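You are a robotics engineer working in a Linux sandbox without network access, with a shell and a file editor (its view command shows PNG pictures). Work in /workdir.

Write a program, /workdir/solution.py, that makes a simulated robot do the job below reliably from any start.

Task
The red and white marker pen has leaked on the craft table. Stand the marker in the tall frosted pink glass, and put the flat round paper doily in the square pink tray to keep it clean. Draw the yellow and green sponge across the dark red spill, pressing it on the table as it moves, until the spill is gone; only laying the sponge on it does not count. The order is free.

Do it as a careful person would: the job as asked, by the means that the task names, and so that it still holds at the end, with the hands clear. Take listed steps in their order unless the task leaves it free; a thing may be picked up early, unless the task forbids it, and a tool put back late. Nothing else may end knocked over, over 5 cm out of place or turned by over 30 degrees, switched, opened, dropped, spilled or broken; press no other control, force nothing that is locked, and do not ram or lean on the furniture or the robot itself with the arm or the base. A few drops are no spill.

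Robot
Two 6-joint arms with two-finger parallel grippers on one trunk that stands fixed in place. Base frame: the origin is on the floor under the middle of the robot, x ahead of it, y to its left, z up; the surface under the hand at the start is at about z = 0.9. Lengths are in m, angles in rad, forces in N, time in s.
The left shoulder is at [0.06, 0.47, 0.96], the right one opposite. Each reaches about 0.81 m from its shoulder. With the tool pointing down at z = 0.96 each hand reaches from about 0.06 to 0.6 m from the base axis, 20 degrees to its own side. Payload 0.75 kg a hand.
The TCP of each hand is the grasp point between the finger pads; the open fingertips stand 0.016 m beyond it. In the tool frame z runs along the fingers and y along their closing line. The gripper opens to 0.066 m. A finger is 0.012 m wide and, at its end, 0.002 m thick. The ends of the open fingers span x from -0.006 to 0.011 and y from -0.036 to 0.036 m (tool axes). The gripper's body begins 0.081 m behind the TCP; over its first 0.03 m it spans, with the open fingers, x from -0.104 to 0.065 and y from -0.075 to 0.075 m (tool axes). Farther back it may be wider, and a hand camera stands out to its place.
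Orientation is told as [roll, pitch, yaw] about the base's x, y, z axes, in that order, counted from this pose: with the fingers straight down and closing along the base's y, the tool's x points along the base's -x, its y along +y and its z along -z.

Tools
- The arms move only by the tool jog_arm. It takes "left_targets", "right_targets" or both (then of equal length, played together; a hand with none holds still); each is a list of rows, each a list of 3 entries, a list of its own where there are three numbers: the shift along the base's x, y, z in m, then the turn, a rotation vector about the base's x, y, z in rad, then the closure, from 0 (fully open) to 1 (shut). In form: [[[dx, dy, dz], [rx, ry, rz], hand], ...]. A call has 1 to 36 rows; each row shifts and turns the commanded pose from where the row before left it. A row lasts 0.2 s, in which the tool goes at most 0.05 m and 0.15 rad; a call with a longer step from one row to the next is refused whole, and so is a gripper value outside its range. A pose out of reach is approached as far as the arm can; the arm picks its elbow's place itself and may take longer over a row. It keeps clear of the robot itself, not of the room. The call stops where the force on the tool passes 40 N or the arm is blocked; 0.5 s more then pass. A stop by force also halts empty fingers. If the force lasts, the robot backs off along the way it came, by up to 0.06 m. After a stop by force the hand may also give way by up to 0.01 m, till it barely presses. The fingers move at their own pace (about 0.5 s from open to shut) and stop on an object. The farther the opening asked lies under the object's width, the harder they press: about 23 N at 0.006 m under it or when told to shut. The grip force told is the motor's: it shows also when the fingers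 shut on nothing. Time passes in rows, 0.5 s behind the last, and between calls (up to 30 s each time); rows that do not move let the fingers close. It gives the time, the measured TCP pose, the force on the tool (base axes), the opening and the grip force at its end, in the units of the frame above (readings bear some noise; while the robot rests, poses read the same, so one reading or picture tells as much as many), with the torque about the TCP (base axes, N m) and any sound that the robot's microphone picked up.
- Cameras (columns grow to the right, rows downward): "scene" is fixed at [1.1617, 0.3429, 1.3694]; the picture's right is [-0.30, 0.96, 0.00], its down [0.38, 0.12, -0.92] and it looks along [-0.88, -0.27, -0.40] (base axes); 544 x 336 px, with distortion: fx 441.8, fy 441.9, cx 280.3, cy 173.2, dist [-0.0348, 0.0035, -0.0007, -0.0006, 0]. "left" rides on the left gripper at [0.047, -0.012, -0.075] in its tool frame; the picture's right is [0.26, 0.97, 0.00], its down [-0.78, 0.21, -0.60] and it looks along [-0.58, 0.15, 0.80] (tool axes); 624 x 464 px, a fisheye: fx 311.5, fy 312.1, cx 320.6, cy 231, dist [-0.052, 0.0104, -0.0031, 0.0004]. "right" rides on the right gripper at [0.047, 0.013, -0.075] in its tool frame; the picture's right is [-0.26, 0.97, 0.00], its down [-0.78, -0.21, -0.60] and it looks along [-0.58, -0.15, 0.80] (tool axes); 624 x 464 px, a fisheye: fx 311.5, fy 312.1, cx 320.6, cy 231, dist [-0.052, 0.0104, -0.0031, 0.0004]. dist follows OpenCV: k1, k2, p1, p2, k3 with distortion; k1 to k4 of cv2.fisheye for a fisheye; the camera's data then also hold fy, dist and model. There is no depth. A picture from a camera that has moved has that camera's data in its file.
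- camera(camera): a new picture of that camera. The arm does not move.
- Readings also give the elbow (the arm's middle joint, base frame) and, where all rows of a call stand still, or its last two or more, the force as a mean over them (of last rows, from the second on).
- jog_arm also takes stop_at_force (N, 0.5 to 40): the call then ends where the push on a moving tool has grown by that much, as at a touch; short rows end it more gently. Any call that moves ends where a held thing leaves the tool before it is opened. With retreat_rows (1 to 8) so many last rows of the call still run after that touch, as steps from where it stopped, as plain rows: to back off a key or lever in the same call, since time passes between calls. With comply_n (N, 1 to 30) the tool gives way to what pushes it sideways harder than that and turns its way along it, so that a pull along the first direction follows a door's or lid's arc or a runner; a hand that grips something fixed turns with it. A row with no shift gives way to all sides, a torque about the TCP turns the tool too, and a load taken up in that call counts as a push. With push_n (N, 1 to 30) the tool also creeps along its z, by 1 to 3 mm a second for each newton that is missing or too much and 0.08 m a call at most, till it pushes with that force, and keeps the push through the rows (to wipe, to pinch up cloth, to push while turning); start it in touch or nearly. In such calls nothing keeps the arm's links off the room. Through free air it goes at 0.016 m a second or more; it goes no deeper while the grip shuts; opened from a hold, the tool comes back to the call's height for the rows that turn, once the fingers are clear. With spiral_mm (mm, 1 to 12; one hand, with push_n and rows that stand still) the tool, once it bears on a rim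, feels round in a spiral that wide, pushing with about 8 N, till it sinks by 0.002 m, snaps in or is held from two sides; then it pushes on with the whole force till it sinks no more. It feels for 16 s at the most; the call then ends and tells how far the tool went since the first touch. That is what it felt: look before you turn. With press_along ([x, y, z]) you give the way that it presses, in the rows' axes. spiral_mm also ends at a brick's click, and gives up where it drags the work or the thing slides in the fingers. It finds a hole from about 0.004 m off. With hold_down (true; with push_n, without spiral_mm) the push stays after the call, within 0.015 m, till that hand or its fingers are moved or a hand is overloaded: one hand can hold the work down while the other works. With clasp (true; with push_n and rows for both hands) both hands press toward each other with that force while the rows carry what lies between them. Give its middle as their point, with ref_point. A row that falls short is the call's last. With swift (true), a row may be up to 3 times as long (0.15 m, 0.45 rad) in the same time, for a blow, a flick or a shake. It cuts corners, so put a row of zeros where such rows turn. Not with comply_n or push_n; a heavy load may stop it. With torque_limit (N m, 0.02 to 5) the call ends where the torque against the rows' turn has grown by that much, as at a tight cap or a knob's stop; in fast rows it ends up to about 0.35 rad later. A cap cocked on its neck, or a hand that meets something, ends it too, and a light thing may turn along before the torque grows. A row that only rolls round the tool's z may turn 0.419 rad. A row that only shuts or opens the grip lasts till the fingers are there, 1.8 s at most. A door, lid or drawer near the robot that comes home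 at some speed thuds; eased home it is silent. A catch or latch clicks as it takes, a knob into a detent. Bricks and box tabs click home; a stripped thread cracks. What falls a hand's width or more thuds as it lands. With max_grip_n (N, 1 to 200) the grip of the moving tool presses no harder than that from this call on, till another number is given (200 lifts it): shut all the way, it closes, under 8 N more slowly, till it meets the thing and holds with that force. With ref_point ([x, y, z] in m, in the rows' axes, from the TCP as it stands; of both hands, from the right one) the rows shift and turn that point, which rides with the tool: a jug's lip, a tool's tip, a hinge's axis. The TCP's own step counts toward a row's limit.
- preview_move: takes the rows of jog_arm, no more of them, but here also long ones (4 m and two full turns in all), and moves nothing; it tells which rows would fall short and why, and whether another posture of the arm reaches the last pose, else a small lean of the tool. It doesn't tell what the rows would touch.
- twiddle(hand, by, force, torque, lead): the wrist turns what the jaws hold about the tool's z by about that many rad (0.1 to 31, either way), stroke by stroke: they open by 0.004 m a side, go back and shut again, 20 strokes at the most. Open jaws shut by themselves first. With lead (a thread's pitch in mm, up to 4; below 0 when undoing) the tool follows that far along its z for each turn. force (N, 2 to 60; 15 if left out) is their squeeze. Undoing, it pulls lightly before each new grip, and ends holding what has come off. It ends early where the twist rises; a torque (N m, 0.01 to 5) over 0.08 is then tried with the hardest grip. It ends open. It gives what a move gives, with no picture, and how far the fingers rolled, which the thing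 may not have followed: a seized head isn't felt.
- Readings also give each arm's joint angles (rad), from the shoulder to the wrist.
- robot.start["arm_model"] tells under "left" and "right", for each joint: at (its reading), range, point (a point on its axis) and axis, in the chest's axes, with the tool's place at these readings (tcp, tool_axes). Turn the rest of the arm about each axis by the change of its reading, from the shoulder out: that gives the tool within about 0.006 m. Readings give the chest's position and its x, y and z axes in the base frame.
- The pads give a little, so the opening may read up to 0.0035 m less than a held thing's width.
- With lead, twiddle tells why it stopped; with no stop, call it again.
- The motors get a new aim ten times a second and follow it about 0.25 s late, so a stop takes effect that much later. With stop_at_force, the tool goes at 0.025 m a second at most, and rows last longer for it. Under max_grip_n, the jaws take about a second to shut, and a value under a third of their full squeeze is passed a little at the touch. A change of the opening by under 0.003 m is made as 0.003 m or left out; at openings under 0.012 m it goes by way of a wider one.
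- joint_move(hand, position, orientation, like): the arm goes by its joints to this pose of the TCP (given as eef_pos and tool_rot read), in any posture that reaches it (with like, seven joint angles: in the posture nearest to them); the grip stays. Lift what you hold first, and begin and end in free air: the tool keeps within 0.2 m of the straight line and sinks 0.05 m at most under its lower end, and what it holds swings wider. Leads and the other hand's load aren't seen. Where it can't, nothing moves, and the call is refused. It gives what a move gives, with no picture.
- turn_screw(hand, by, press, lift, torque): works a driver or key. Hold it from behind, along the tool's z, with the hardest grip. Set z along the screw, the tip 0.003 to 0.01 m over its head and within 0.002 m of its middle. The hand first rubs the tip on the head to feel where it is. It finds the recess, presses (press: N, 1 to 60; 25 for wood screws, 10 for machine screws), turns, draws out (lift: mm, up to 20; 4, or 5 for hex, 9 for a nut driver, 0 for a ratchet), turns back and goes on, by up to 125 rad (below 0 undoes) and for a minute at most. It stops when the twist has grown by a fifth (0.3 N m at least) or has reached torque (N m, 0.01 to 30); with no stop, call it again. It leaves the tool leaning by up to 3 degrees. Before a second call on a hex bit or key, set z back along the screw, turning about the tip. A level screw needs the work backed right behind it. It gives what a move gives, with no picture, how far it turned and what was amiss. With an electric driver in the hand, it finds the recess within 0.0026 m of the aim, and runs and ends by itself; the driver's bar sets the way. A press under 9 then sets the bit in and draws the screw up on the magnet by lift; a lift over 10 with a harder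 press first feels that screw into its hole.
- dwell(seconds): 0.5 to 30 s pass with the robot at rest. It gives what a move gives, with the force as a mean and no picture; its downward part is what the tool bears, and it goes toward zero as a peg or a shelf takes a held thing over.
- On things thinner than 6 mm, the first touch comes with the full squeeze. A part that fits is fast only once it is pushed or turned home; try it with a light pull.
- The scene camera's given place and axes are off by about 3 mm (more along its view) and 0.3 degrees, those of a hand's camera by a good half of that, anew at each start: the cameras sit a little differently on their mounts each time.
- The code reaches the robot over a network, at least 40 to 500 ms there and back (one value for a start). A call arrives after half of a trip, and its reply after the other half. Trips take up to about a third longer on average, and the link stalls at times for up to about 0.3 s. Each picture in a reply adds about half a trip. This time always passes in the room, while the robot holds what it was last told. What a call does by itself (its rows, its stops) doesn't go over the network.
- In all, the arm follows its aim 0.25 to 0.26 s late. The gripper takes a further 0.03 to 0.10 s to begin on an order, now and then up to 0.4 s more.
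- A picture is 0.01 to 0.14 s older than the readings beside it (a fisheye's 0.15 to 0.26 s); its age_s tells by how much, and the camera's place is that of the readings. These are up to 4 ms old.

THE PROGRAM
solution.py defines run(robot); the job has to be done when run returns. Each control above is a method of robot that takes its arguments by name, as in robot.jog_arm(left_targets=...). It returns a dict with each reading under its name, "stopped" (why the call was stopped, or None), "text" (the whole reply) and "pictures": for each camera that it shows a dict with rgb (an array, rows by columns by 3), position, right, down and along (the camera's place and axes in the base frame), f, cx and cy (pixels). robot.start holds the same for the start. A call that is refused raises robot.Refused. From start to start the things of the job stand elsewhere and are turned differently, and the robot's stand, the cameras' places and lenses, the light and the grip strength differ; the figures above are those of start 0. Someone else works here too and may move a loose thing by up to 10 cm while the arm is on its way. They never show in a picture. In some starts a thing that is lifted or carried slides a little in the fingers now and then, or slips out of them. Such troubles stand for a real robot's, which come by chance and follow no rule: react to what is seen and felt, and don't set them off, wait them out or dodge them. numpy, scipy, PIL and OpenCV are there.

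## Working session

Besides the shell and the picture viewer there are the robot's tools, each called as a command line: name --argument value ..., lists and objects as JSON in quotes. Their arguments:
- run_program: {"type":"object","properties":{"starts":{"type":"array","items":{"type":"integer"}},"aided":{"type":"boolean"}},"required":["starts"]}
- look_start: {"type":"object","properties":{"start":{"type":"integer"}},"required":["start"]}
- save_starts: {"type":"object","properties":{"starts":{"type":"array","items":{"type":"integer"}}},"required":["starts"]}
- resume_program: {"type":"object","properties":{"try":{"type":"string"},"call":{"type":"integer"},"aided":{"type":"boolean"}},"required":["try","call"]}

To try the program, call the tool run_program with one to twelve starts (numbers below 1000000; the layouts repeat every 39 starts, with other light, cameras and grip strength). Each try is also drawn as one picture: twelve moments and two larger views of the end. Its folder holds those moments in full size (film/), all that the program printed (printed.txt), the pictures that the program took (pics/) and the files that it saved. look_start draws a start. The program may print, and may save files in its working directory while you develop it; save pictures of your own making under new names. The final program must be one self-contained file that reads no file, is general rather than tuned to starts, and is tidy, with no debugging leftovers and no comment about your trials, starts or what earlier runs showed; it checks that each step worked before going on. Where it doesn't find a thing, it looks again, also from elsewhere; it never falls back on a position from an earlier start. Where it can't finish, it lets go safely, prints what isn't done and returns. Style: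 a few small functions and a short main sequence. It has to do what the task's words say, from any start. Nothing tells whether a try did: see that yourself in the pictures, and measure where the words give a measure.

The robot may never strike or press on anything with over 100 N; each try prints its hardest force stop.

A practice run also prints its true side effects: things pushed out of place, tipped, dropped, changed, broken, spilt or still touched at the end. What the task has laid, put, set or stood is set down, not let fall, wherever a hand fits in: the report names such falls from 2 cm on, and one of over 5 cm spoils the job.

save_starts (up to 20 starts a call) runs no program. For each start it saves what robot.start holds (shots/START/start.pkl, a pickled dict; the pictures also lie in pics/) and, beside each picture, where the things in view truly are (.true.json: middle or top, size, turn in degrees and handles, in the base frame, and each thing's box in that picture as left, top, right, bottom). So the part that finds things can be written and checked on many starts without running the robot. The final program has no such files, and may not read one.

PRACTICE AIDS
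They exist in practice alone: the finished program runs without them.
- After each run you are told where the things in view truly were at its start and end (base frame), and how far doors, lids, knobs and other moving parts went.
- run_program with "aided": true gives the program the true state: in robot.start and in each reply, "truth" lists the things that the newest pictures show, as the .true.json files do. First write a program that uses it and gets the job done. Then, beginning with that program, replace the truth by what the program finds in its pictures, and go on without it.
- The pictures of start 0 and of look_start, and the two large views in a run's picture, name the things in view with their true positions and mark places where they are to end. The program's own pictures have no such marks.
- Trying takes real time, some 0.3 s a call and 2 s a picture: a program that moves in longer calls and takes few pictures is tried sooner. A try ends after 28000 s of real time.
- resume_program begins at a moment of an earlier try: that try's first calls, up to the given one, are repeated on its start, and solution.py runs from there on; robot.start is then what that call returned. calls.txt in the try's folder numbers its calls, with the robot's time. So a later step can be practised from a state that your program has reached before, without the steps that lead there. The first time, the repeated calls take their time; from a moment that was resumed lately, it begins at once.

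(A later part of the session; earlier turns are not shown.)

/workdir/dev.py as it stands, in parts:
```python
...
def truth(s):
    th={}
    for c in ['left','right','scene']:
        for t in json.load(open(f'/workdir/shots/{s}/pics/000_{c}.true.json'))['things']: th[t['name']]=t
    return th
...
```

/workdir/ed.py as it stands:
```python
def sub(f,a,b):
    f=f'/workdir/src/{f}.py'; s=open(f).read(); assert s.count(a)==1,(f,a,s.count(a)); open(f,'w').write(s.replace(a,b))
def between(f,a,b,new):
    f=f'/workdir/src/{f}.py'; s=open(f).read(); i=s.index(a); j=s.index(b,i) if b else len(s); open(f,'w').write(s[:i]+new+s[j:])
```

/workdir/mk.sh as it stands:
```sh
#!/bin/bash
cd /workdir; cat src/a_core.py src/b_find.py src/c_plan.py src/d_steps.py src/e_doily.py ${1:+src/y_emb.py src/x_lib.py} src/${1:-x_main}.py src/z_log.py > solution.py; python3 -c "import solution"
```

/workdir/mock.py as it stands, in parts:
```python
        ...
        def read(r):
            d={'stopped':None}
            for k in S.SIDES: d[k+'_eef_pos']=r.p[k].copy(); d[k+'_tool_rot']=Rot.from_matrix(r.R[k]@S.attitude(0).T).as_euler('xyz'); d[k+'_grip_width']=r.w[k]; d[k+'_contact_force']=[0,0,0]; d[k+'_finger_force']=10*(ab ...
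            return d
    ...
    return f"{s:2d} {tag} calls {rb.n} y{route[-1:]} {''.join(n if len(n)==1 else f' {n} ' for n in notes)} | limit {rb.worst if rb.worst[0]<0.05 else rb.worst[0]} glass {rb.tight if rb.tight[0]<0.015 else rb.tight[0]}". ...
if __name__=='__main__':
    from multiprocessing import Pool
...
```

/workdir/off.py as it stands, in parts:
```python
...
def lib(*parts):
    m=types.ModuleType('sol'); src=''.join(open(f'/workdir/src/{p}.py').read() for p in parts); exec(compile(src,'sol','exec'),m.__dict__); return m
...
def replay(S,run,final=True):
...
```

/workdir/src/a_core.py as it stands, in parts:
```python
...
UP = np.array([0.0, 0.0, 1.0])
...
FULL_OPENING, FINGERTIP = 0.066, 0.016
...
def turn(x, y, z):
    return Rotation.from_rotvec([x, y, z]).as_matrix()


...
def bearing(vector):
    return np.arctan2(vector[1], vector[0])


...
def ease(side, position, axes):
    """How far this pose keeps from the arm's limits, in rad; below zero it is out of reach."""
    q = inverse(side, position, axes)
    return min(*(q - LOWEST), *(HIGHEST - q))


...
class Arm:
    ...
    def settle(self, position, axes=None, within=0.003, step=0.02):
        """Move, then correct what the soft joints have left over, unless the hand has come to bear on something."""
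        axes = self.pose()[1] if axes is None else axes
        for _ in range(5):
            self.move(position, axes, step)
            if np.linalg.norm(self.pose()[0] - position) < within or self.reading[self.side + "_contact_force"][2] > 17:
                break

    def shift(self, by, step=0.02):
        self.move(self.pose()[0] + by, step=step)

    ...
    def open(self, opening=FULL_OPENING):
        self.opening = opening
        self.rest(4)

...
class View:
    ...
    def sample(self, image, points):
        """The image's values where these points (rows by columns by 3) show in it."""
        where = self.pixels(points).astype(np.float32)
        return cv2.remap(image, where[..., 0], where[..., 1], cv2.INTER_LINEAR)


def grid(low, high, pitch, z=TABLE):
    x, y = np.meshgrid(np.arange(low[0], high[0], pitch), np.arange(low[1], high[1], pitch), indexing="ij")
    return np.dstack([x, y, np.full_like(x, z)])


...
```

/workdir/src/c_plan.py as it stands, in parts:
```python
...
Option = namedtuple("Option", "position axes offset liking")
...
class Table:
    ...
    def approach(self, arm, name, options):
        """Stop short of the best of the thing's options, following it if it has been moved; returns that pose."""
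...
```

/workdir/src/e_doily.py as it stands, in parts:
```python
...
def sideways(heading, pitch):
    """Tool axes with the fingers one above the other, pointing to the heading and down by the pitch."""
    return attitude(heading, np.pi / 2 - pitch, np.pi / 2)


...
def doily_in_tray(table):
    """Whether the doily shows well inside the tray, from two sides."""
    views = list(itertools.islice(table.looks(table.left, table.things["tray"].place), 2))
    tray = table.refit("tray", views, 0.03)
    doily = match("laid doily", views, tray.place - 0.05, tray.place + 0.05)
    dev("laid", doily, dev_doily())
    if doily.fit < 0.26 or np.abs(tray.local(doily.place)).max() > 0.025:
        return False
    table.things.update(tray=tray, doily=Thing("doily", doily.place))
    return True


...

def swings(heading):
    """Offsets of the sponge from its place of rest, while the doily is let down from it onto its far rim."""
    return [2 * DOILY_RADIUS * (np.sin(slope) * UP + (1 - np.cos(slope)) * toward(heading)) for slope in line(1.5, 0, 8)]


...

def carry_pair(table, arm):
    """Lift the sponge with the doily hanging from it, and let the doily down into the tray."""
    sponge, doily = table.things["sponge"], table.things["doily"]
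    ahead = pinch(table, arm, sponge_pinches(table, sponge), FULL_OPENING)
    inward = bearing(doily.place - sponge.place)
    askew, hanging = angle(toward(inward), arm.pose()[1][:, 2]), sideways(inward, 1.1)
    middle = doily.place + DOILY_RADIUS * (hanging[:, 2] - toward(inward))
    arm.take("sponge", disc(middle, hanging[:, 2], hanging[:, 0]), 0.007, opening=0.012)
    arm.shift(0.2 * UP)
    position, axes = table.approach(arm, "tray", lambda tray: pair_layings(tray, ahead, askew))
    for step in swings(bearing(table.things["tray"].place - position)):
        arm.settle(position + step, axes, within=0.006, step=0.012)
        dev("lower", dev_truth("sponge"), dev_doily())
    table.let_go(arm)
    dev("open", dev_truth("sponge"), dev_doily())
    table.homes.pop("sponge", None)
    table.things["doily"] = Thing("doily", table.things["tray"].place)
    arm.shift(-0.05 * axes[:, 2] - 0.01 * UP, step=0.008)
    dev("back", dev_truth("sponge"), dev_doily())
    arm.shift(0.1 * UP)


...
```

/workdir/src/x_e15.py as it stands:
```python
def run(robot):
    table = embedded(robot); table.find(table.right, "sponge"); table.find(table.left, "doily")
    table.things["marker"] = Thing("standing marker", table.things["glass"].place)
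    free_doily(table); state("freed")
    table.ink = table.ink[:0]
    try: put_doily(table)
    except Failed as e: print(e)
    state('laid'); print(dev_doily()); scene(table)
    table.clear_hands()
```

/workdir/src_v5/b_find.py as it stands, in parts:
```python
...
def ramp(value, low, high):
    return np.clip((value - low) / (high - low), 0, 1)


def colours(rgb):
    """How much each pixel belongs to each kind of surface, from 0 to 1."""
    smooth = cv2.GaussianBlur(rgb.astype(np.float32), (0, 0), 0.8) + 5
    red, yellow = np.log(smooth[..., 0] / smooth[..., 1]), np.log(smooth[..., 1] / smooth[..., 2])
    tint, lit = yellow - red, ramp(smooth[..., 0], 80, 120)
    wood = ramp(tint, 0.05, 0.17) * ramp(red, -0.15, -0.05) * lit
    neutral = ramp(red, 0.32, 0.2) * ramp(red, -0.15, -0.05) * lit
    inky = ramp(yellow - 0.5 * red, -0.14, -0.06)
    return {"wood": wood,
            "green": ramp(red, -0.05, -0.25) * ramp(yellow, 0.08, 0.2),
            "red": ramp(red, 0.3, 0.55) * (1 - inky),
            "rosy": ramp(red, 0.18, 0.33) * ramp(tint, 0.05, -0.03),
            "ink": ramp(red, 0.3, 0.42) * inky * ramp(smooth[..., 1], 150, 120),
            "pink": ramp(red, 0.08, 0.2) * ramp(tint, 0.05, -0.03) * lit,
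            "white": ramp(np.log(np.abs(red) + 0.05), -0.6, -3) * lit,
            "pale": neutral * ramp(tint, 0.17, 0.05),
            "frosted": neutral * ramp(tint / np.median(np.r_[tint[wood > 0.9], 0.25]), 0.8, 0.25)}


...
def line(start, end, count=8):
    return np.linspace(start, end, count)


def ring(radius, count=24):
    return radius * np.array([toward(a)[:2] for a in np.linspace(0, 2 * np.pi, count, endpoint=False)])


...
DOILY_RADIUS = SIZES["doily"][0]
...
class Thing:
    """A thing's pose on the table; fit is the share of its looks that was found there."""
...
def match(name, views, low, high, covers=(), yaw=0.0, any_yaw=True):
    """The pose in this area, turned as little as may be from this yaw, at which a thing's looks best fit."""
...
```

```bash
cd /workdir; python3 - <<'E'
from ed import *
between('e_doily','def swings','def carry_pair','''def letting_down(tray, heading, ahead, askew):
    """Poses that let the doily down from the held sponge onto its far rim, then tilt the sponge off the fingers."""
    for slope, tilt in [(slope, 0.15) for slope in line(1.35, 0, 8)] + [(0, 0.55)]:
        spin = turn(0, 0, heading) @ turn(0, tilt, 0)
        rim = tray.place + turn(0, 0, heading) @ (DOILY_RADIUS * (1 - 2 * np.cos(slope)) + 0.006, 0,
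                                                  DOILY_RADIUS * 2 * np.sin(slope) + 0.019)
        axes = spin @ sideways(askew, 0.25)
        yield rim + spin @ (DOILY_RADIUS - ahead, 0, 0.016) - FINGERTIP * axes[:, 2], axes


def pair_layings(tray, ahead, askew):
    """Poses at which the held sponge lies over a corner of the tray, and the doily inside it."""
    for heading in tray.yaw + (np.arange(4) + 0.5) * np.pi / 2:
        way = list(letting_down(tray, heading, ahead, askew))
        (first, axes), (last, _) = way[0], way[-2]
        slack = min(ease("left", *pose) for pose in way)
        if slack > 0:
            yield Option(last, axes, first - last + 0.02 * UP, min(slack, 0.25))


''')
sub('e_doily','''    position, axes = table.approach(arm, "tray", lambda tray: pair_layings(tray, ahead, askew))
    for step in swings(bearing(table.things["tray"].place - position)):
        arm.settle(position + step, axes, within=0.006, step=0.012)
''','''    position, _ = table.approach(arm, "tray", lambda tray: pair_layings(tray, ahead, askew))
    tray = table.things["tray"]
    for position, axes in letting_down(tray, bearing(tray.place - position), ahead, askew):
        arm.settle(position, axes, within=0.005, step=0.012)
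''')
sub('e_doily','Thing("doily", table.things["tray"].place)\n    arm.shift(-0.05','Thing("doily", tray.place)\n    arm.shift(-0.05')
E
./mk.sh x_e15;  L=3,8,34,35,37,38 python3 mock.py 0 | cut -c1-320 | sed 's/.*D r/D r/'
cat > /tmp/t2.py <<'E'
import sys; sys.path.insert(0,'/workdir')
from off import *
from dev import truth
S=lib('a_core','b_find','c_plan','d_steps','e_doily')
for s in (3,8,34,35,37,38):
    t=truth(s)['doily tray']; tray=S.Thing('tray',t['centre'],np.radians(t['yaw']))
    for h in tray.yaw+(np.arange(4)+.5)*np.pi/2:
        e=[[S.ease('left',*p) for p in S.letting_down(tray,h,0.14,a)] for a in (-0.3,0,0.3)]
        if np.median(e)>-0.2: print(s,round((h+np.pi)%(2*np.pi)-np.pi,2),np.round(e[1],2),np.min(e,axis=1).round(2))
E
python3 /tmp/t2.py
```

```text
D r[ 0.29 -0.08]  r[ 0.25 -0.08]  tray[-0.12 -0.05]  | limit 0.2 glass 0.091
D r[ 0.33 -0.06]  r[ 0.29 -0.06]  | limit 0.15 glass 0.061
D r[ 0.33 -0.01]  r[ 0.29 -0.01]  FAIL put_doily: the left hand has no way to get there  FAIL tidy_up: there is no way to draw the sponge along  | limit 0.13 glass 0.109
D r[ 0.29 -0.06]  r[ 0.25 -0.06]  tray[-0.02 -0.06]  | limit 0.2 glass 0.036
D r[ 0.29 -0.06]  r[ 0.25 -0.06]  | limit 0.2 glass 0.063
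D r[ 0.34 -0.04]  r[ 0.3  -0.04]  | limit 0.1 glass 0.063
3 -1.75 [-0.13 -0.07  0.01  0.09  0.18  0.27  0.36  0.44  0.07] [-0.17 -0.13 -0.15]
3 -0.17 [0.63 0.68 0.73 0.76 0.67 0.61 0.55 0.51 0.64] [0.2  0.51 0.73]
8 -1.29 [-0.14 -0.07  0.02  0.11  0.21  0.32  0.43  0.54  0.03] [-0.12 -0.14 -0.18]
8 0.28 [0.86 0.92 0.87 0.83 0.8  0.74 0.7  0.67 0.81] [0.44 0.67 0.52]
34 -0.82 [ 0.15  0.01 -0.15 -0.06  0.13  0.33  0.4   0.37  0.22] [-0.14 -0.15 -0.2 ]
34 0.75 [0.01 0.02 0.04 0.07 0.1  0.14 0.17 0.21 0.18] [ 0.49  0.01 -0.55]
35 -1.45 [-0.06  0.01  0.1   0.2   0.31  0.42  0.54  0.51  0.18] [-0.   -0.06 -0.16]
35 0.12 [0.78 0.72 0.67 0.61 0.56 0.51 0.47 0.44 0.56] [0.21 0.44 0.45]
37 -0.59 [ 0.22  0.14  0.03 -0.1  -0.13 -0.03 -0.11 -0.19  0.09] [-0.17 -0.19 -0.31]
37 0.98 [0.31 0.26 0.22 0.2  0.21 0.23 0.27 0.32 0.53] [ 0.42  0.2  -0.01]
37 -2.16 [-0.03 -0.07 -0.1  -0.12 -0.12 -0.1  -0.06 -0.02  0.24] [-0.35 -0.12  0.12]
38 -1.47 [-0.05  0.01  0.08  0.16  0.24  0.32  0.41  0.49  0.19] [-0.07 -0.05 -0.06]
38 0.1 [0.49 0.55 0.62 0.53 0.44 0.36 0.3  0.25 0.49] [0.04 0.25 0.47]
```

```bash
cd /workdir; python3 - <<'E'
from ed import *
sub('e_doily','''    for heading in tray.yaw + (np.arange(4) + 0.5) * np.pi / 2:
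        way = list(letting_down(tray, heading, ahead, askew))
''','''    for corner, off in itertools.product(range(4), line(-0.3, 0.3, 7)):
        way = list(letting_down(tray, tray.yaw + (corner + 0.5) * np.pi / 2 + off, ahead, askew))
''')
sub('e_doily','first - last + 0.02 * UP, min(slack, 0.25))','first - last + 0.02 * UP, min(slack, 0.15) - 0.7 * abs(off))')
E
./mk.sh x_e15;  L=3,8,34,35,37,38 python3 mock.py 0 | cut -c1-320 | sed 's/.*D r/D r/'
```

```text
D r[ 0.29 -0.08]  r[ 0.25 -0.08]  tray[-0.12 -0.05]  | limit 0.2 glass 0.091
D r[ 0.33 -0.06]  r[ 0.29 -0.06]  | limit 0.15 glass 0.061
D r[ 0.33 -0.01]  r[ 0.29 -0.01]  | limit 0.13 glass 0.109
D r[ 0.29 -0.06]  r[ 0.25 -0.06]  tray[-0.02 -0.06]  | limit 0.2 glass 0.036
D r[ 0.29 -0.06]  r[ 0.25 -0.06]  | limit 0.2 glass 0.063
D r[ 0.34 -0.04]  r[ 0.3  -0.04]  | limit 0.1 glass 0.063
```

run_program --starts '[76,3,73,38,47,35]' --aided true

```text
start 76: the program ran to its end; ended at 193 s after 158 calls; force stops 0; side effects: none; picture: runs/044_start76/film.png
truly, at the start (base frame, m): marker pen middle [0.322, -0.267, 0.909], turned -24.0 degrees; pink tumbler top [0.283, -0.372, 0.909], turned -28.0 degrees; flat paper doily middle [0.38, 0.05, 0.9], its own corners [[0.429, 0.119, 0.9], [0.311, 0.099, 0.9], [0.331, -0.02, 0.902], [0.45, 0.001, 0.9]], 100% lying open; doily tray middle [0.379, 0.35, 0.911], turned -79.0 degrees; sponge middle [0.31, -0.053, 0.916]; frosted glass middle [0.283, -0.372, 0.958], turned -28.0 degrees; hanging ribbon middle [0.582, -0.457, 0.921], its own corners [[0.48, -0.392, 0.9], [0.504, -0.362, 0.9], [0.532, -0.497, 0.9], [0.495, -0.488, 0.9]], 54% lying open; doily wreath middle [0.706, -0.592, 0.958], turned 180.0 degrees
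truly, at the end (base frame, m): marker pen middle [0.322, -0.267, 0.909], turned -24.0 degrees; pink tumbler top [0.283, -0.372, 0.909], turned -28.0 degrees; flat paper doily middle [0.37, 0.337, 0.908], its own corners [[0.426, 0.401, 0.904], [0.306, 0.393, 0.905], [0.316, 0.278, 0.928], [0.434, 0.281, 0.906]], 100% lying open; doily tray middle [0.379, 0.35, 0.911], turned -79.0 degrees; sponge middle [0.29, 0.245, 0.937]; frosted glass middle [0.283, -0.372, 0.958], turned -28.0 degrees; hanging ribbon middle [0.582, -0.457, 0.921], its own corners [[0.48, -0.392, 0.9], [0.504, -0.362, 0.9], [0.532, -0.497, 0.9], [0.495, -0.488, 0.9]], 54% lying open
The doily clings to the sponge: the two are moved together, and the sponge stays on the tray's rim
freed sp [ 0.277 -0.071  0.916] 61 do [0.344 0.034 0.9  ] 0.902 gap -0.006
the doily does not lie in the tray
laid sp [0.29  0.245 0.937] 53 do [0.37  0.337 0.908] 0.928 gap -0.008
[-0.009 -0.013  0.008] top 0.928 open 1.0 z [0.904, 0.905, 0.928, 0.906]

start 3: the program ran to its end; ended at 261 s after 217 calls; force stops 0; side effects: none; picture: runs/044_start3/film.png
truly, at the start (base frame, m): marker pen middle [0.342, -0.314, 0.909], turned -150.0 degrees; pink tumbler top [0.427, -0.43, 0.909], turned 78.0 degrees; flat paper doily middle [0.38, -0.001, 0.9], its own corners [[0.428, 0.069, 0.9], [0.31, 0.048, 0.9], [0.331, -0.07, 0.904], [0.449, -0.049, 0.9]], 100% lying open; doily tray middle [0.424, 0.119, 0.911], turned -145.0 degrees; sponge middle [0.337, -0.089, 0.917]; frosted glass middle [0.427, -0.43, 0.958], turned 78.0 degrees; hanging ribbon middle [0.582, -0.507, 0.921], its own corners [[0.48, -0.442, 0.9], [0.504, -0.412, 0.9], [0.532, -0.547, 0.9], [0.495, -0.538, 0.9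]], 54% lying open
truly, at the end (base frame, m): marker pen middle [0.342, -0.314, 0.909], turned -150.0 degrees; pink tumbler top [0.427, -0.43, 0.909], turned 78.0 degrees; flat paper doily middle [0.436, 0.119, 0.906], its own corners [[0.517, 0.094, 0.904], [0.462, 0.2, 0.904], [0.357, 0.145, 0.915], [0.411, 0.038, 0.908]], 100% lying open; doily tray middle [0.425, 0.119, 0.911], turned -145.0 degrees; sponge middle [0.344, 0.135, 0.932]; frosted glass middle [0.427, -0.43, 0.958], turned 78.0 degrees; hanging ribbon middle [0.582, -0.507, 0.921], its own corners [[0.48, -0.442, 0.9], [0.504, -0.412, 0.9], [0.532, -0.547, 0.9], [0.495, -0.538, 0.9]], 54% lying open
The doily clings to the sponge: the two are moved together, and the sponge stays on the tray's rim
freed sp [ 0.294 -0.089  0.917] 95 do [0.333 0.001 0.901] 0.905 gap -0.039
laid sp [0.344 0.135 0.932] 19 do [0.436 0.119 0.906] 0.916 gap -0.044
[0.011 0.    0.006] top 0.916 open 1.0 z [0.904, 0.904, 0.915, 0.908]

start 73: the program ran to its end; ended at 238 s after 164 calls; force stops 0; side effects: none; picture: runs/044_start73/film.png
truly, at the start (base frame, m): marker pen middle [0.394, -0.342, 0.909], turned 31.0 degrees; pink tumbler top [0.485, -0.51, 0.909], turned -46.0 degrees; flat paper doily middle [0.43, 0.0, 0.9], its own corners [[0.479, 0.069, 0.9], [0.361, 0.049, 0.9], [0.381, -0.07, 0.902], [0.5, -0.049, 0.9]], 100% lying open; doily tray middle [0.54, 0.19, 0.911], turned -92.0 degrees; sponge middle [0.34, -0.059, 0.916]; frosted glass middle [0.485, -0.51, 0.958], turned -46.0 degrees
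truly, at the end (base frame, m): marker pen middle [0.394, -0.342, 0.909], turned 31.0 degrees; pink tumbler top [0.485, -0.51, 0.909], turned -46.0 degrees; flat paper doily middle [0.546, 0.189, 0.906], its own corners [[0.599, 0.255, 0.904], [0.48, 0.243, 0.908], [0.493, 0.124, 0.914], [0.611, 0.135, 0.904]], 100% lying open; doily tray middle [0.541, 0.191, 0.911], turned -92.0 degrees; sponge middle [0.459, 0.139, 0.939]; frosted glass middle [0.485, -0.51, 0.958], turned -46.0 degrees
The doily clings to the sponge: the two are moved together, and the sponge stays on the tray's rim
freed sp [ 0.323 -0.095  0.916] 140 do [ 0.411 -0.033  0.9  ] 0.903 gap -0.011
laid sp [0.459 0.139 0.939] 132 do [0.546 0.189 0.906] 0.917 gap -0.017
[ 0.005 -0.002  0.006] top 0.917 open 1.0 z [0.904, 0.908, 0.914, 0.904]

start 38: the program ran to its end; ended at 188 s after 153 calls; force stops 0; side effects: none; picture: runs/044_start38/film.png
truly, at the start (base frame, m): marker pen middle [0.433, -0.238, 0.909], turned 143.0 degrees; pink tumbler top [0.546, -0.304, 0.909], turned -143.0 degrees; flat paper doily middle [0.43, 0.05, 0.9], its own corners [[0.479, 0.119, 0.9], [0.361, 0.099, 0.9], [0.381, -0.02, 0.901], [0.5, 0.001, 0.9]], 100% lying open; doily tray middle [0.492, 0.306, 0.911], turned -129.0 degrees; sponge middle [0.323, -0.006, 0.916]; frosted glass middle [0.546, -0.304, 0.958], turned -143.0 degrees
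truly, at the end (base frame, m): marker pen middle [0.433, -0.238, 0.909], turned 143.0 degrees; pink tumbler top [0.546, -0.304, 0.909], turned -143.0 degrees; flat paper doily middle [0.495, 0.297, 0.906], its own corners [[0.571, 0.334, 0.904], [0.457, 0.372, 0.909], [0.42, 0.259, 0.917], [0.532, 0.22, 0.904]], 100% lying open; doily tray middle [0.492, 0.306, 0.911], turned -129.0 degrees; sponge middle [0.38, 0.295, 0.938]; frosted glass middle [0.546, -0.304, 0.958], turned -143.0 degrees
The doily clings to the sponge: the two are moved together, and the sponge stays on the tray's rim
freed sp [ 0.321 -0.058  0.916] 21 do [0.427 0.    0.9  ] 0.903 gap -0.010
laid sp [0.38  0.295 0.938] 176 do [0.495 0.297 0.906] 0.924 gap -0.015
[ 0.003 -0.009  0.006] top 0.924 open 1.0 z [0.904, 0.909, 0.917, 0.904]

start 47: the program ran to its end; ended at 250 s after 192 calls; force stops 0; side effects: none; picture: runs/044_start47/film.png
truly, at the start (base frame, m): marker pen middle [0.442, -0.29, 0.909], turned -137.0 degrees; pink tumbler top [0.326, -0.346, 0.909], turned 173.0 degrees; flat paper doily middle [0.43, 0.05, 0.9], its own corners [[0.479, 0.119, 0.9], [0.36, 0.099, 0.9], [0.381, -0.02, 0.902], [0.5, 0.001, 0.9]], 100% lying open; doily tray middle [0.483, 0.241, 0.911], turned 61.0 degrees; sponge middle [0.348, -0.031, 0.916]; frosted glass middle [0.326, -0.346, 0.958], turned 173.0 degrees
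truly, at the end (base frame, m): marker pen middle [0.442, -0.29, 0.909], turned -137.0 degrees; pink tumbler top [0.326, -0.346, 0.909], turned 173.0 degrees; flat paper doily middle [0.491, 0.231, 0.905], its own corners [[0.568, 0.266, 0.904], [0.456, 0.309, 0.904], [0.415, 0.197, 0.917], [0.525, 0.154, 0.904]], 100% lying open; doily tray middle [0.483, 0.241, 0.911], turned 61.0 degrees; sponge middle [0.388, 0.211, 0.941]; frosted glass middle [0.326, -0.346, 0.958], turned 173.0 degrees; hanging ribbon middle [0.632, -0.457, 0.921], its own corners [[0.53, -0.392, 0.9], [0.554, -0.362, 0.9], [0.582, -0.497, 0.9], [0.545, -0.488, 0.9]], 54% lying open
The doily clings to the sponge: the two are moved together, and the sponge stays on the tray's rim
freed sp [ 0.33  -0.072  0.916] 167 do [0.414 0.008 0.9  ] 0.902 gap -0.014
laid sp [0.388 0.211 0.941] 130 do [0.491 0.231 0.905] 0.917 gap -0.022
[ 0.008 -0.01   0.005] top 0.917 open 1.0 z [0.904, 0.904, 0.917, 0.904]

start 35: the program ran to its end; ended at 378 s after 278 calls; force stops 0; side effects: none; picture: runs/044_start35/film.png
truly, at the start (base frame, m): marker pen middle [0.423, -0.233, 0.909], turned -161.0 degrees; pink tumbler top [0.309, -0.39, 0.909], turned 31.0 degrees; flat paper doily middle [0.38, 0.05, 0.9], its own corners [[0.429, 0.119, 0.9], [0.311, 0.099, 0.9], [0.331, -0.02, 0.9], [0.45, 0.001, 0.9]], 100% lying open; doily tray middle [0.382, 0.235, 0.911], turned 142.0 degrees; sponge middle [0.281, -0.027, 0.916]; frosted glass middle [0.309, -0.39, 0.958], turned 31.0 degrees; hanging ribbon middle [0.582, -0.457, 0.921], its own corners [[0.481, -0.392, 0.9], [0.504, -0.362, 0.9], [0.532, -0.497, 0.9], [0.496, -0.488, 0.9]], 54% lying open
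truly, at the end (base frame, m): marker pen middle [0.423, -0.233, 0.909], turned -161.0 degrees; pink tumbler top [0.309, -0.39, 0.909], turned 31.0 degrees; flat paper doily middle [0.385, 0.238, 0.904], its own corners [[0.462, 0.273, 0.904], [0.35, 0.315, 0.905], [0.308, 0.203, 0.908], [0.42, 0.161, 0.904]], 100% lying open; doily tray middle [0.384, 0.243, 0.911], turned 141.0 degrees; sponge middle [0.273, 0.229, 0.943]; frosted glass middle [0.309, -0.39, 0.958], turned 31.0 degrees; hanging ribbon middle [0.582, -0.457, 0.921], its own corners [[0.481, -0.392, 0.9], [0.504, -0.362, 0.9], [0.532, -0.497, 0.9], [0.496, -0.488, 0.9]], 54% lying open
The doily clings to the sponge: the two are moved together, and the sponge stays on the tray's rim
freed sp [ 0.276 -0.067  0.916] 68 do [0.38  0.003 0.9  ] 0.902 gap -0.012
laid sp [0.273 0.229 0.943] 29 do [0.385 0.238 0.904] 0.912 gap -0.024
[ 0.001 -0.005  0.004] top 0.912 open 1.0 z [0.904, 0.905, 0.908, 0.904]
```

```bash
cd /workdir; grep -H "# laid" runs/0[234]*/moves.txt | sed 's#runs/##; s#/moves.txt:##; s/ *# laid laid doily//; s/open.*fit/fit/; s/  */ /g' | cut -c1-110; cat pk.py; grep -B8 "# laid" runs/044_start76/moves.txt | grep camera
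```

```text
022_start45 [-0.004 -0.002 0.004] top 0.904 fit 0.60 [0.467 0.203] 0 
022_start57 [-0.001 -0.003 0.004] top 0.904 fit 0.53 [0.354 0.202] 0 
022_start60 [-0.005 -0.002 0.004] top 0.908 fit 0.60 [0.338 0.178] 0 
022_start67 [-0.003 -0.003 0.004] top 0.905 fit 0.61 [0.397 0.427] 0 
022_start75 [ 0. -0.007 0.005] top 0.908 fit 0.39 [0.4 0.382] 0 
037_start34 [ 0.002 -0.003 0.008] top 0.925 fit 0.57 [0.508 0.229] 0 
038_start3 [-0.002 0.003 0.006] top 0.919 fit 0.42 [0.425 0.121] 0 
038_start38 [ 0.009 -0.005 0.006] top 0.919 fit 0.55 [0.498 0.307] 0 
039_start44 [-0.005 -0.002 0.004] top 0.907 fit 0.66 [0.385 0.165] 0 
039_start47 [ 0.002 -0.002 0.009] top 0.924 fit 0.55 [0.484 0.238] 0 
039_start51 [-0.002 -0.004 0.004] top 0.904 fit 0.60 [0.425 0.357] 0 
039_start73 [-0.004 0.004 0.005] top 0.918 fit 0.49 [0.537 0.195] 0 
039_start74 [-0.001 0.005 0.008] top 0.924 fit 0.61 [0.385 0.239] 0 
039_start76 [-0.032 -0.037 0.016] top 0.927 fit 0.32 [0.346 0.313] 0 
039_start76 [-0.032 -0.037 0.016] top 0.927 fit 0.37 [0.346 0.313] 0 
041_start38 [0.014 0.001 0.004] top 0.911 fit 0.56 [0.503 0.313] 0 
041_start47 [ 0.001 -0.001 0.005] top 0.915 fit 0.54 [0.483 0.238] 0 
041_start73 [ 0. -0.008 0.005] top 0.918 fit 0.53 [0.54 0.184] 0 
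042_start3 [0. 0.003 0.006] top 0.919 fit 0.36 [0.426 0.123] 0 
042_start34 [ 0.003 -0.005 0.005] top 0.915 fit 0.54 [0.546 0.185] 0 
042_start35 [-0.004 -0.011 0.005] top 0.914 fit 0.37 [0.382 0.223] 0 
042_start76 [-0.035 -0.043 0.017] top 0.955 fit 0.26 [0.342 0.306] 0 
042_start8 [-0.002 -0.008 0.005] top 0.917 fit 0.44 [0.48 0.231] 0 
043_start3 [0.001 0.002 0.006] top 0.918 fit 0.37 [0.427 0.121] 0 
043_start38 [-0.033 -0.003 0.014] top 0.95 fit 0.37 [0.455 0.308] 0 
043_start73 [ 0. -0.004 0.006] top 0.919 fit 0.53 [0.54 0.188] 0 
043_start76 [-0.009 -0.021 0.007] top 0.926 fit 0.31 [0.371 0.332] 0 
044_start3 [0.011 0. 0.006] top 0.916 fit 0.34 [0.439 0.117] 0 
044_start35 [ 0.001 -0.005 0.004] top 0.912 fit 0.35 [0.389 0.238] 0 
044_start38 [ 0.003 -0.009 0.006] top 0.924 fit 0.48 [0.492 0.303] 0 
044_start47 [ 0.008 -0.01 0.005] top 0.917 fit 0.38 [0.489 0.23 ] 0 
044_start73 [ 0.005 -0.002 0.006] top 0.917 fit 0.56 [0.545 0.193] 0 
044_start76 [-0.009 -0.013 0.008] top 0.928 fit 0.25 [0.371 0.341] 0 
"""pk.py run ncols scale n1 n2 ... : pictures by my call numbers"""
import sys,glob,cv2,pickle,os,numpy as np
from dev import sheet
ims=[];lab=[]
n=int(sys.argv[1]); sc=float(sys.argv[2])
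for a in sys.argv[3:]:
    if 'start' in a:
        d=sorted(glob.glob(f'/workdir/runs/{a}'))[-1]; L=pickle.load(open(d+'/log.pkl','rb'))
        fs=sorted((f for f in glob.glob(d+'/pics/*.png') if not os.path.basename(f).startswith('000')),key=lambda f:int(os.path.basename(f).split('_')[0])); continue
    i=min(range(len(L)),key=lambda i:abs(L[i]['n']-int(a))); im=cv2.imread(fs[i])
    im=cv2.copyMakeBorder(im,0,464-im.shape[0],0,624-im.shape[1],0)
    ims.append(cv2.resize(im,None,fx=sc,fy=sc,interpolation=cv2.INTER_AREA)); lab.append(f"{os.path.basename(d)[9:]}:{L[i]['n']}")
sheet(ims,n,'/workdir/pics/v.png',lab,rgb=False)
150 camera left
153 camera left
```

```bash
cd /workdir; a=""; for r in 044_start76 044_start3 044_start35; do a="$a $r $(grep -B8 '# laid' runs/$r/moves.txt | grep camera | cut -d' ' -f1 | tr '\n' ' ')"; done; python3 pk.py 3 0.66 $a
```

```text
(no output)
```

View /workdir/pics/v.png

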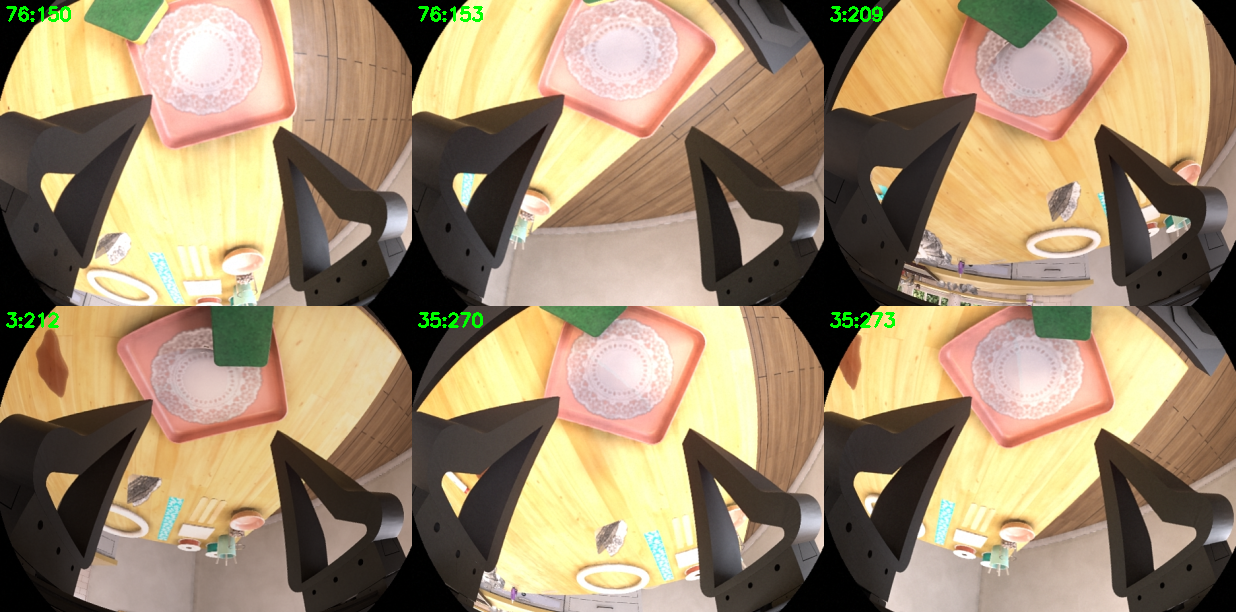

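```bash
cd /workdir; cat > laid.py <<'E'
from off import *
import re
from multiprocessing import Pool
def one(d):
    S=lib('a_core','b_find'); run=os.path.basename(d)
    lines=open(d+'/moves.txt').read().split('\n'); cams=[];pos=[];neg=[]
    for l in lines:
        if re.match(r'\d+ camera (left|right)',l): cams.append(int(l.split()[0]))
        if '# laid' in l: pos.append(cams[-2:])
        if '# fit tray 1 0.13' in l and not pos: neg.append(cams[-1:])
    arms,views=replay(S,run); V={v.n:v for v in views}; out=[]
    for tag,sets in (('P',pos[:1]),('N',neg[-1:])):
        for ns in sets:
            vs=[V[n] for n in ns]; t=np.array(vs[-1].truth['doily tray']['centre']); dd=np.array(vs[-1].truth['flat paper doily']['centre'])
            tr=S.match('tray',vs,t-0.02,t+0.02)
            m=S.match('laid doily',vs,tr.place-0.05,tr.place+0.05)
            out.append((tag,run,round(m.fit,2),round(1000*np.linalg.norm((m.place-tr.place-(dd-t))[:2])) if tag=='P' else 0))
    return out
if __name__=='__main__':
    ds=[d for d in sorted(glob.glob('/workdir/runs/0[2-9]*')) if os.path.exists(d+'/moves.txt') and '# laid' in open(d+'/moves.txt').read()]
    r=sum(Pool(2).map(one,ds),[])
    print('P',' '.join(f'{x[2]}/{x[3]}' for x in sorted(r,key=lambda x:x[2]) if x[0]=='P')); print('N',' '.join(f'{x[2]}' for x in sorted(r,key=lambda x:-x[2]) if x[0]=='N'))
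    print([x[1] for x in sorted(r,key=lambda x:x[2]) if x[0]=='P'][:4])
E
time python3 laid.py; python3 - <<'E'
from off import *
S=lib('a_core','b_find'); ims=[]
for run,n in (('044_start76',150),('044_start3',209),('022_start75',None),('022_start57',None)):
    arms,views=replay(S,run); v=[v for v in views if v.n==n][0] if n else [v for v in views if abs(v.truth['flat paper doily']['centre'][1]-v.truth['doily tray']['centre'][1])<0.02 and v.arm.side=='left' and v.truth['flat paper doily']['centre'][2]<0.91][0]
    g=np.log(v.rgb[...,1].astype(np.float32)+5); hp=np.abs(cv2.GaussianBlur(g,(0,0),0.8)-cv2.GaussianBlur(g,(0,0),2)); t=cv2.GaussianBlur(hp,(0,0),2)
    p=S.grid(np.array(v.truth['doily tray']['centre'])-0.13,np.array(v.truth['doily tray']['centre'])+0.13,0.001,0.904)
    ims.append(np.vstack([v.sample(v.rgb,p)[...,::-1],cv2.cvtColor(np.clip(v.sample(t,p)*10000,0,255).astype(np.uint8),cv2.COLOR_GRAY2BGR)]))
cv2.imwrite('pics/v.png',np.hstack(ims))
E
```

```text
P 0.25/3 0.26/3 0.31/2 0.32/2 0.34/2 0.35/4 0.36/2 0.37/2 0.37/1 0.37/0 0.38/1 0.39/1 0.42/2 0.44/1 0.48/1 0.49/3 0.53/3 0.53/2 0.53/1 0.54/1 0.54/1 0.55/2 0.55/2 0.56/1 0.56/3 0.57/4 0.6/3 0.6/2 0.6/3 0.61/3 0.61/3 0.66/1
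N 0.27 0.24 0.17 0.16 0.12 0.11 0.11 0.11 0.1 0.1 0.09 0.07 0.06 0.05 0.05 0.05 0.04 0.04 0.03 0.03 0.03 0.03 0.03 0.03 0.03 0.02 0.02 0.02 0.02
['044_start76', '042_start76', '043_start76', '039_start76']
real	0m41.956s
user	1m19.410s
sys	0m1.572s
```

View /workdir/pics/v.png

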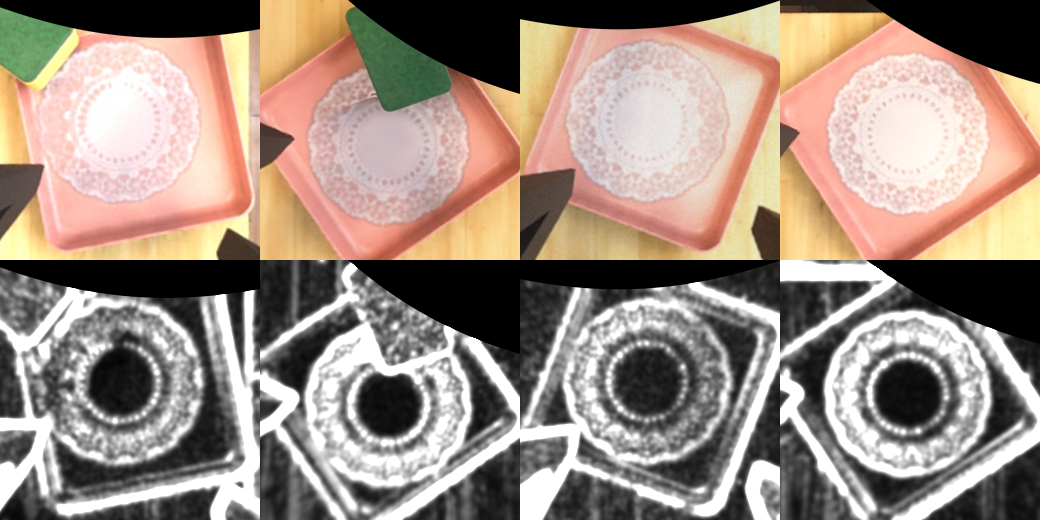

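```bash
cd /workdir; python3 - <<'E'
from ed import *
sub('b_find','''    inky = ramp(yellow - 0.5 * red, -0.14, -0.06)
''','''    inky = ramp(yellow - 0.5 * red, -0.14, -0.06)
    detail = np.abs(np.log(smooth[..., 1] / cv2.GaussianBlur(smooth[..., 1], (0, 0), 1.8)))
''')
sub('b_find','''            "pale": neutral''','''            "lace": ramp(cv2.GaussianBlur(detail, (0, 0), 2), 0.004, 0.01),
            "pale": neutral''')
between('b_find','    "laid doily"','    "standing marker"','''    "laid doily": [("lace", 0.004, 1, ring(0.037)), ("lace", 0.004, 1, ring(0.06)), ("lace", 0.004, -2, ring(0.022)),
                   ("white", 0.004, 1, ring(0.075, 36)), ("white", 0.004, -1, ring(0.087, 36))],
''')
E
time python3 laid.py
```

```text
P 0.28/120 0.55/1 0.56/1 0.67/3 0.69/3 0.71/1 0.72/2 0.72/4 0.73/4 0.73/3 0.73/3 0.73/1 0.73/2 0.73/3 0.73/1 0.74/3 0.75/2 0.75/1 0.76/3 0.76/2 0.76/1 0.77/2 0.77/1 0.77/2 0.78/2 0.78/1 0.78/1 0.78/2 0.78/2 0.8/2 0.8/2 0.83/2
N 0.29 0.29 0.29 0.28 0.27 0.25 0.24 0.24 0.23 0.22 0.21 0.21 0.21 0.21 0.2 0.2 0.2 0.2 0.19 0.19 0.19 0.19 0.19 0.18 0.17 0.17 0.16 0.16 0.16
['039_start76', '039_start74', '039_start73', '042_start76']
real	0m40.362s
user	1m17.333s
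sys	0m1.221s
```

```bash
cd /workdir; python3 - <<'E'
from off import *
import re
S=lib('a_core','b_find')
for run in ('039_start74','039_start73','039_start44','039_start47','039_start51','022_start45','022_start57','022_start60','022_start67','022_start75','044_start76','044_start3','044_start35','044_start38','042_start8','042_start34'):
    cams=[]
    for l in open(f'runs/{run}/moves.txt'):
        if re.match(r'\d+ camera (left|right)',l): cams.append(int(l.split()[0]))
        if '# laid' in l: break
    arms,views=replay(S,run); v=[v for v in views if v.n==cams[-2]][0]
    sm=cv2.GaussianBlur(v.rgb.astype(np.float32),(0,0),0.8)+5; d=cv2.GaussianBlur(np.abs(np.log(sm[...,1]/cv2.GaussianBlur(sm[...,1],(0,0),1.8))),(0,0),2)
    c=np.array(v.truth['flat paper doily']['centre']); m=S.match('laid doily',[v],c-0.015,c+0.015)
    at=lambda r: 1000*np.median(v.sample(d,(m.place+np.c_[S.ring(r),np.full(24,0.004)])[None]))
    lit=(sm[...,1]>100)&(sm[...,1]<245)
    print(run,round(m.fit,2),[round(float(at(r)),1) for r in (0.01,0.022,0.037,0.06)],'q20',round(1000*float(np.quantile(d[lit],0.2)),1),'q50',round(1000*float(np.median(d[lit])),1))
E
```

```text
039_start74 0.6 [0.6, 0.6, 10.2, 20.3] q20 5.7 q50 15.9
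039_start73 0.5 [0.8, 0.8, 11.8, 12.0] q20 5.0 q50 15.4
039_start44 0.82 [2.9, 3.1, 23.0, 28.1] q20 4.5 q50 8.1
039_start47 0.77 [2.4, 2.7, 18.9, 23.1] q20 4.6 q50 11.9
039_start51 0.75 [0.6, 0.5, 12.1, 19.1] q20 4.5 q50 11.3
022_start45 0.8 [1.2, 1.1, 17.7, 23.0] q20 4.0 q50 10.9
022_start57 0.77 [1.2, 1.4, 19.5, 25.9] q20 4.4 q50 10.2
022_start60 0.77 [2.0, 2.0, 17.4, 22.1] q20 4.5 q50 10.9
022_start67 0.75 [0.9, 0.7, 14.5, 20.0] q20 3.6 q50 10.3
022_start75 0.69 [3.0, 3.1, 15.7, 20.2] q20 3.7 q50 7.0
044_start76 0.67 [2.0, 2.0, 18.3, 17.8] q20 6.3 q50 13.6
044_start3 0.73 [1.5, 1.6, 24.2, 26.8] q20 3.8 q50 8.5
044_start35 0.72 [2.1, 2.0, 23.2, 24.6] q20 5.7 q50 15.4
044_start38 0.75 [2.6, 1.9, 22.0, 21.6] q20 3.6 q50 10.0
042_start8 0.74 [2.0, 1.5, 19.2, 22.2] q20 3.9 q50 10.3
042_start34 0.75 [2.6, 2.9, 23.4, 24.7] q20 4.8 q50 11.3
```

```bash
cd /workdir; python3 - <<'E'
from ed import *
sub('e_doily','doily.fit < 0.26','doily.fit < 0.42')
E
./mk.sh
```

```text
(no output)
```

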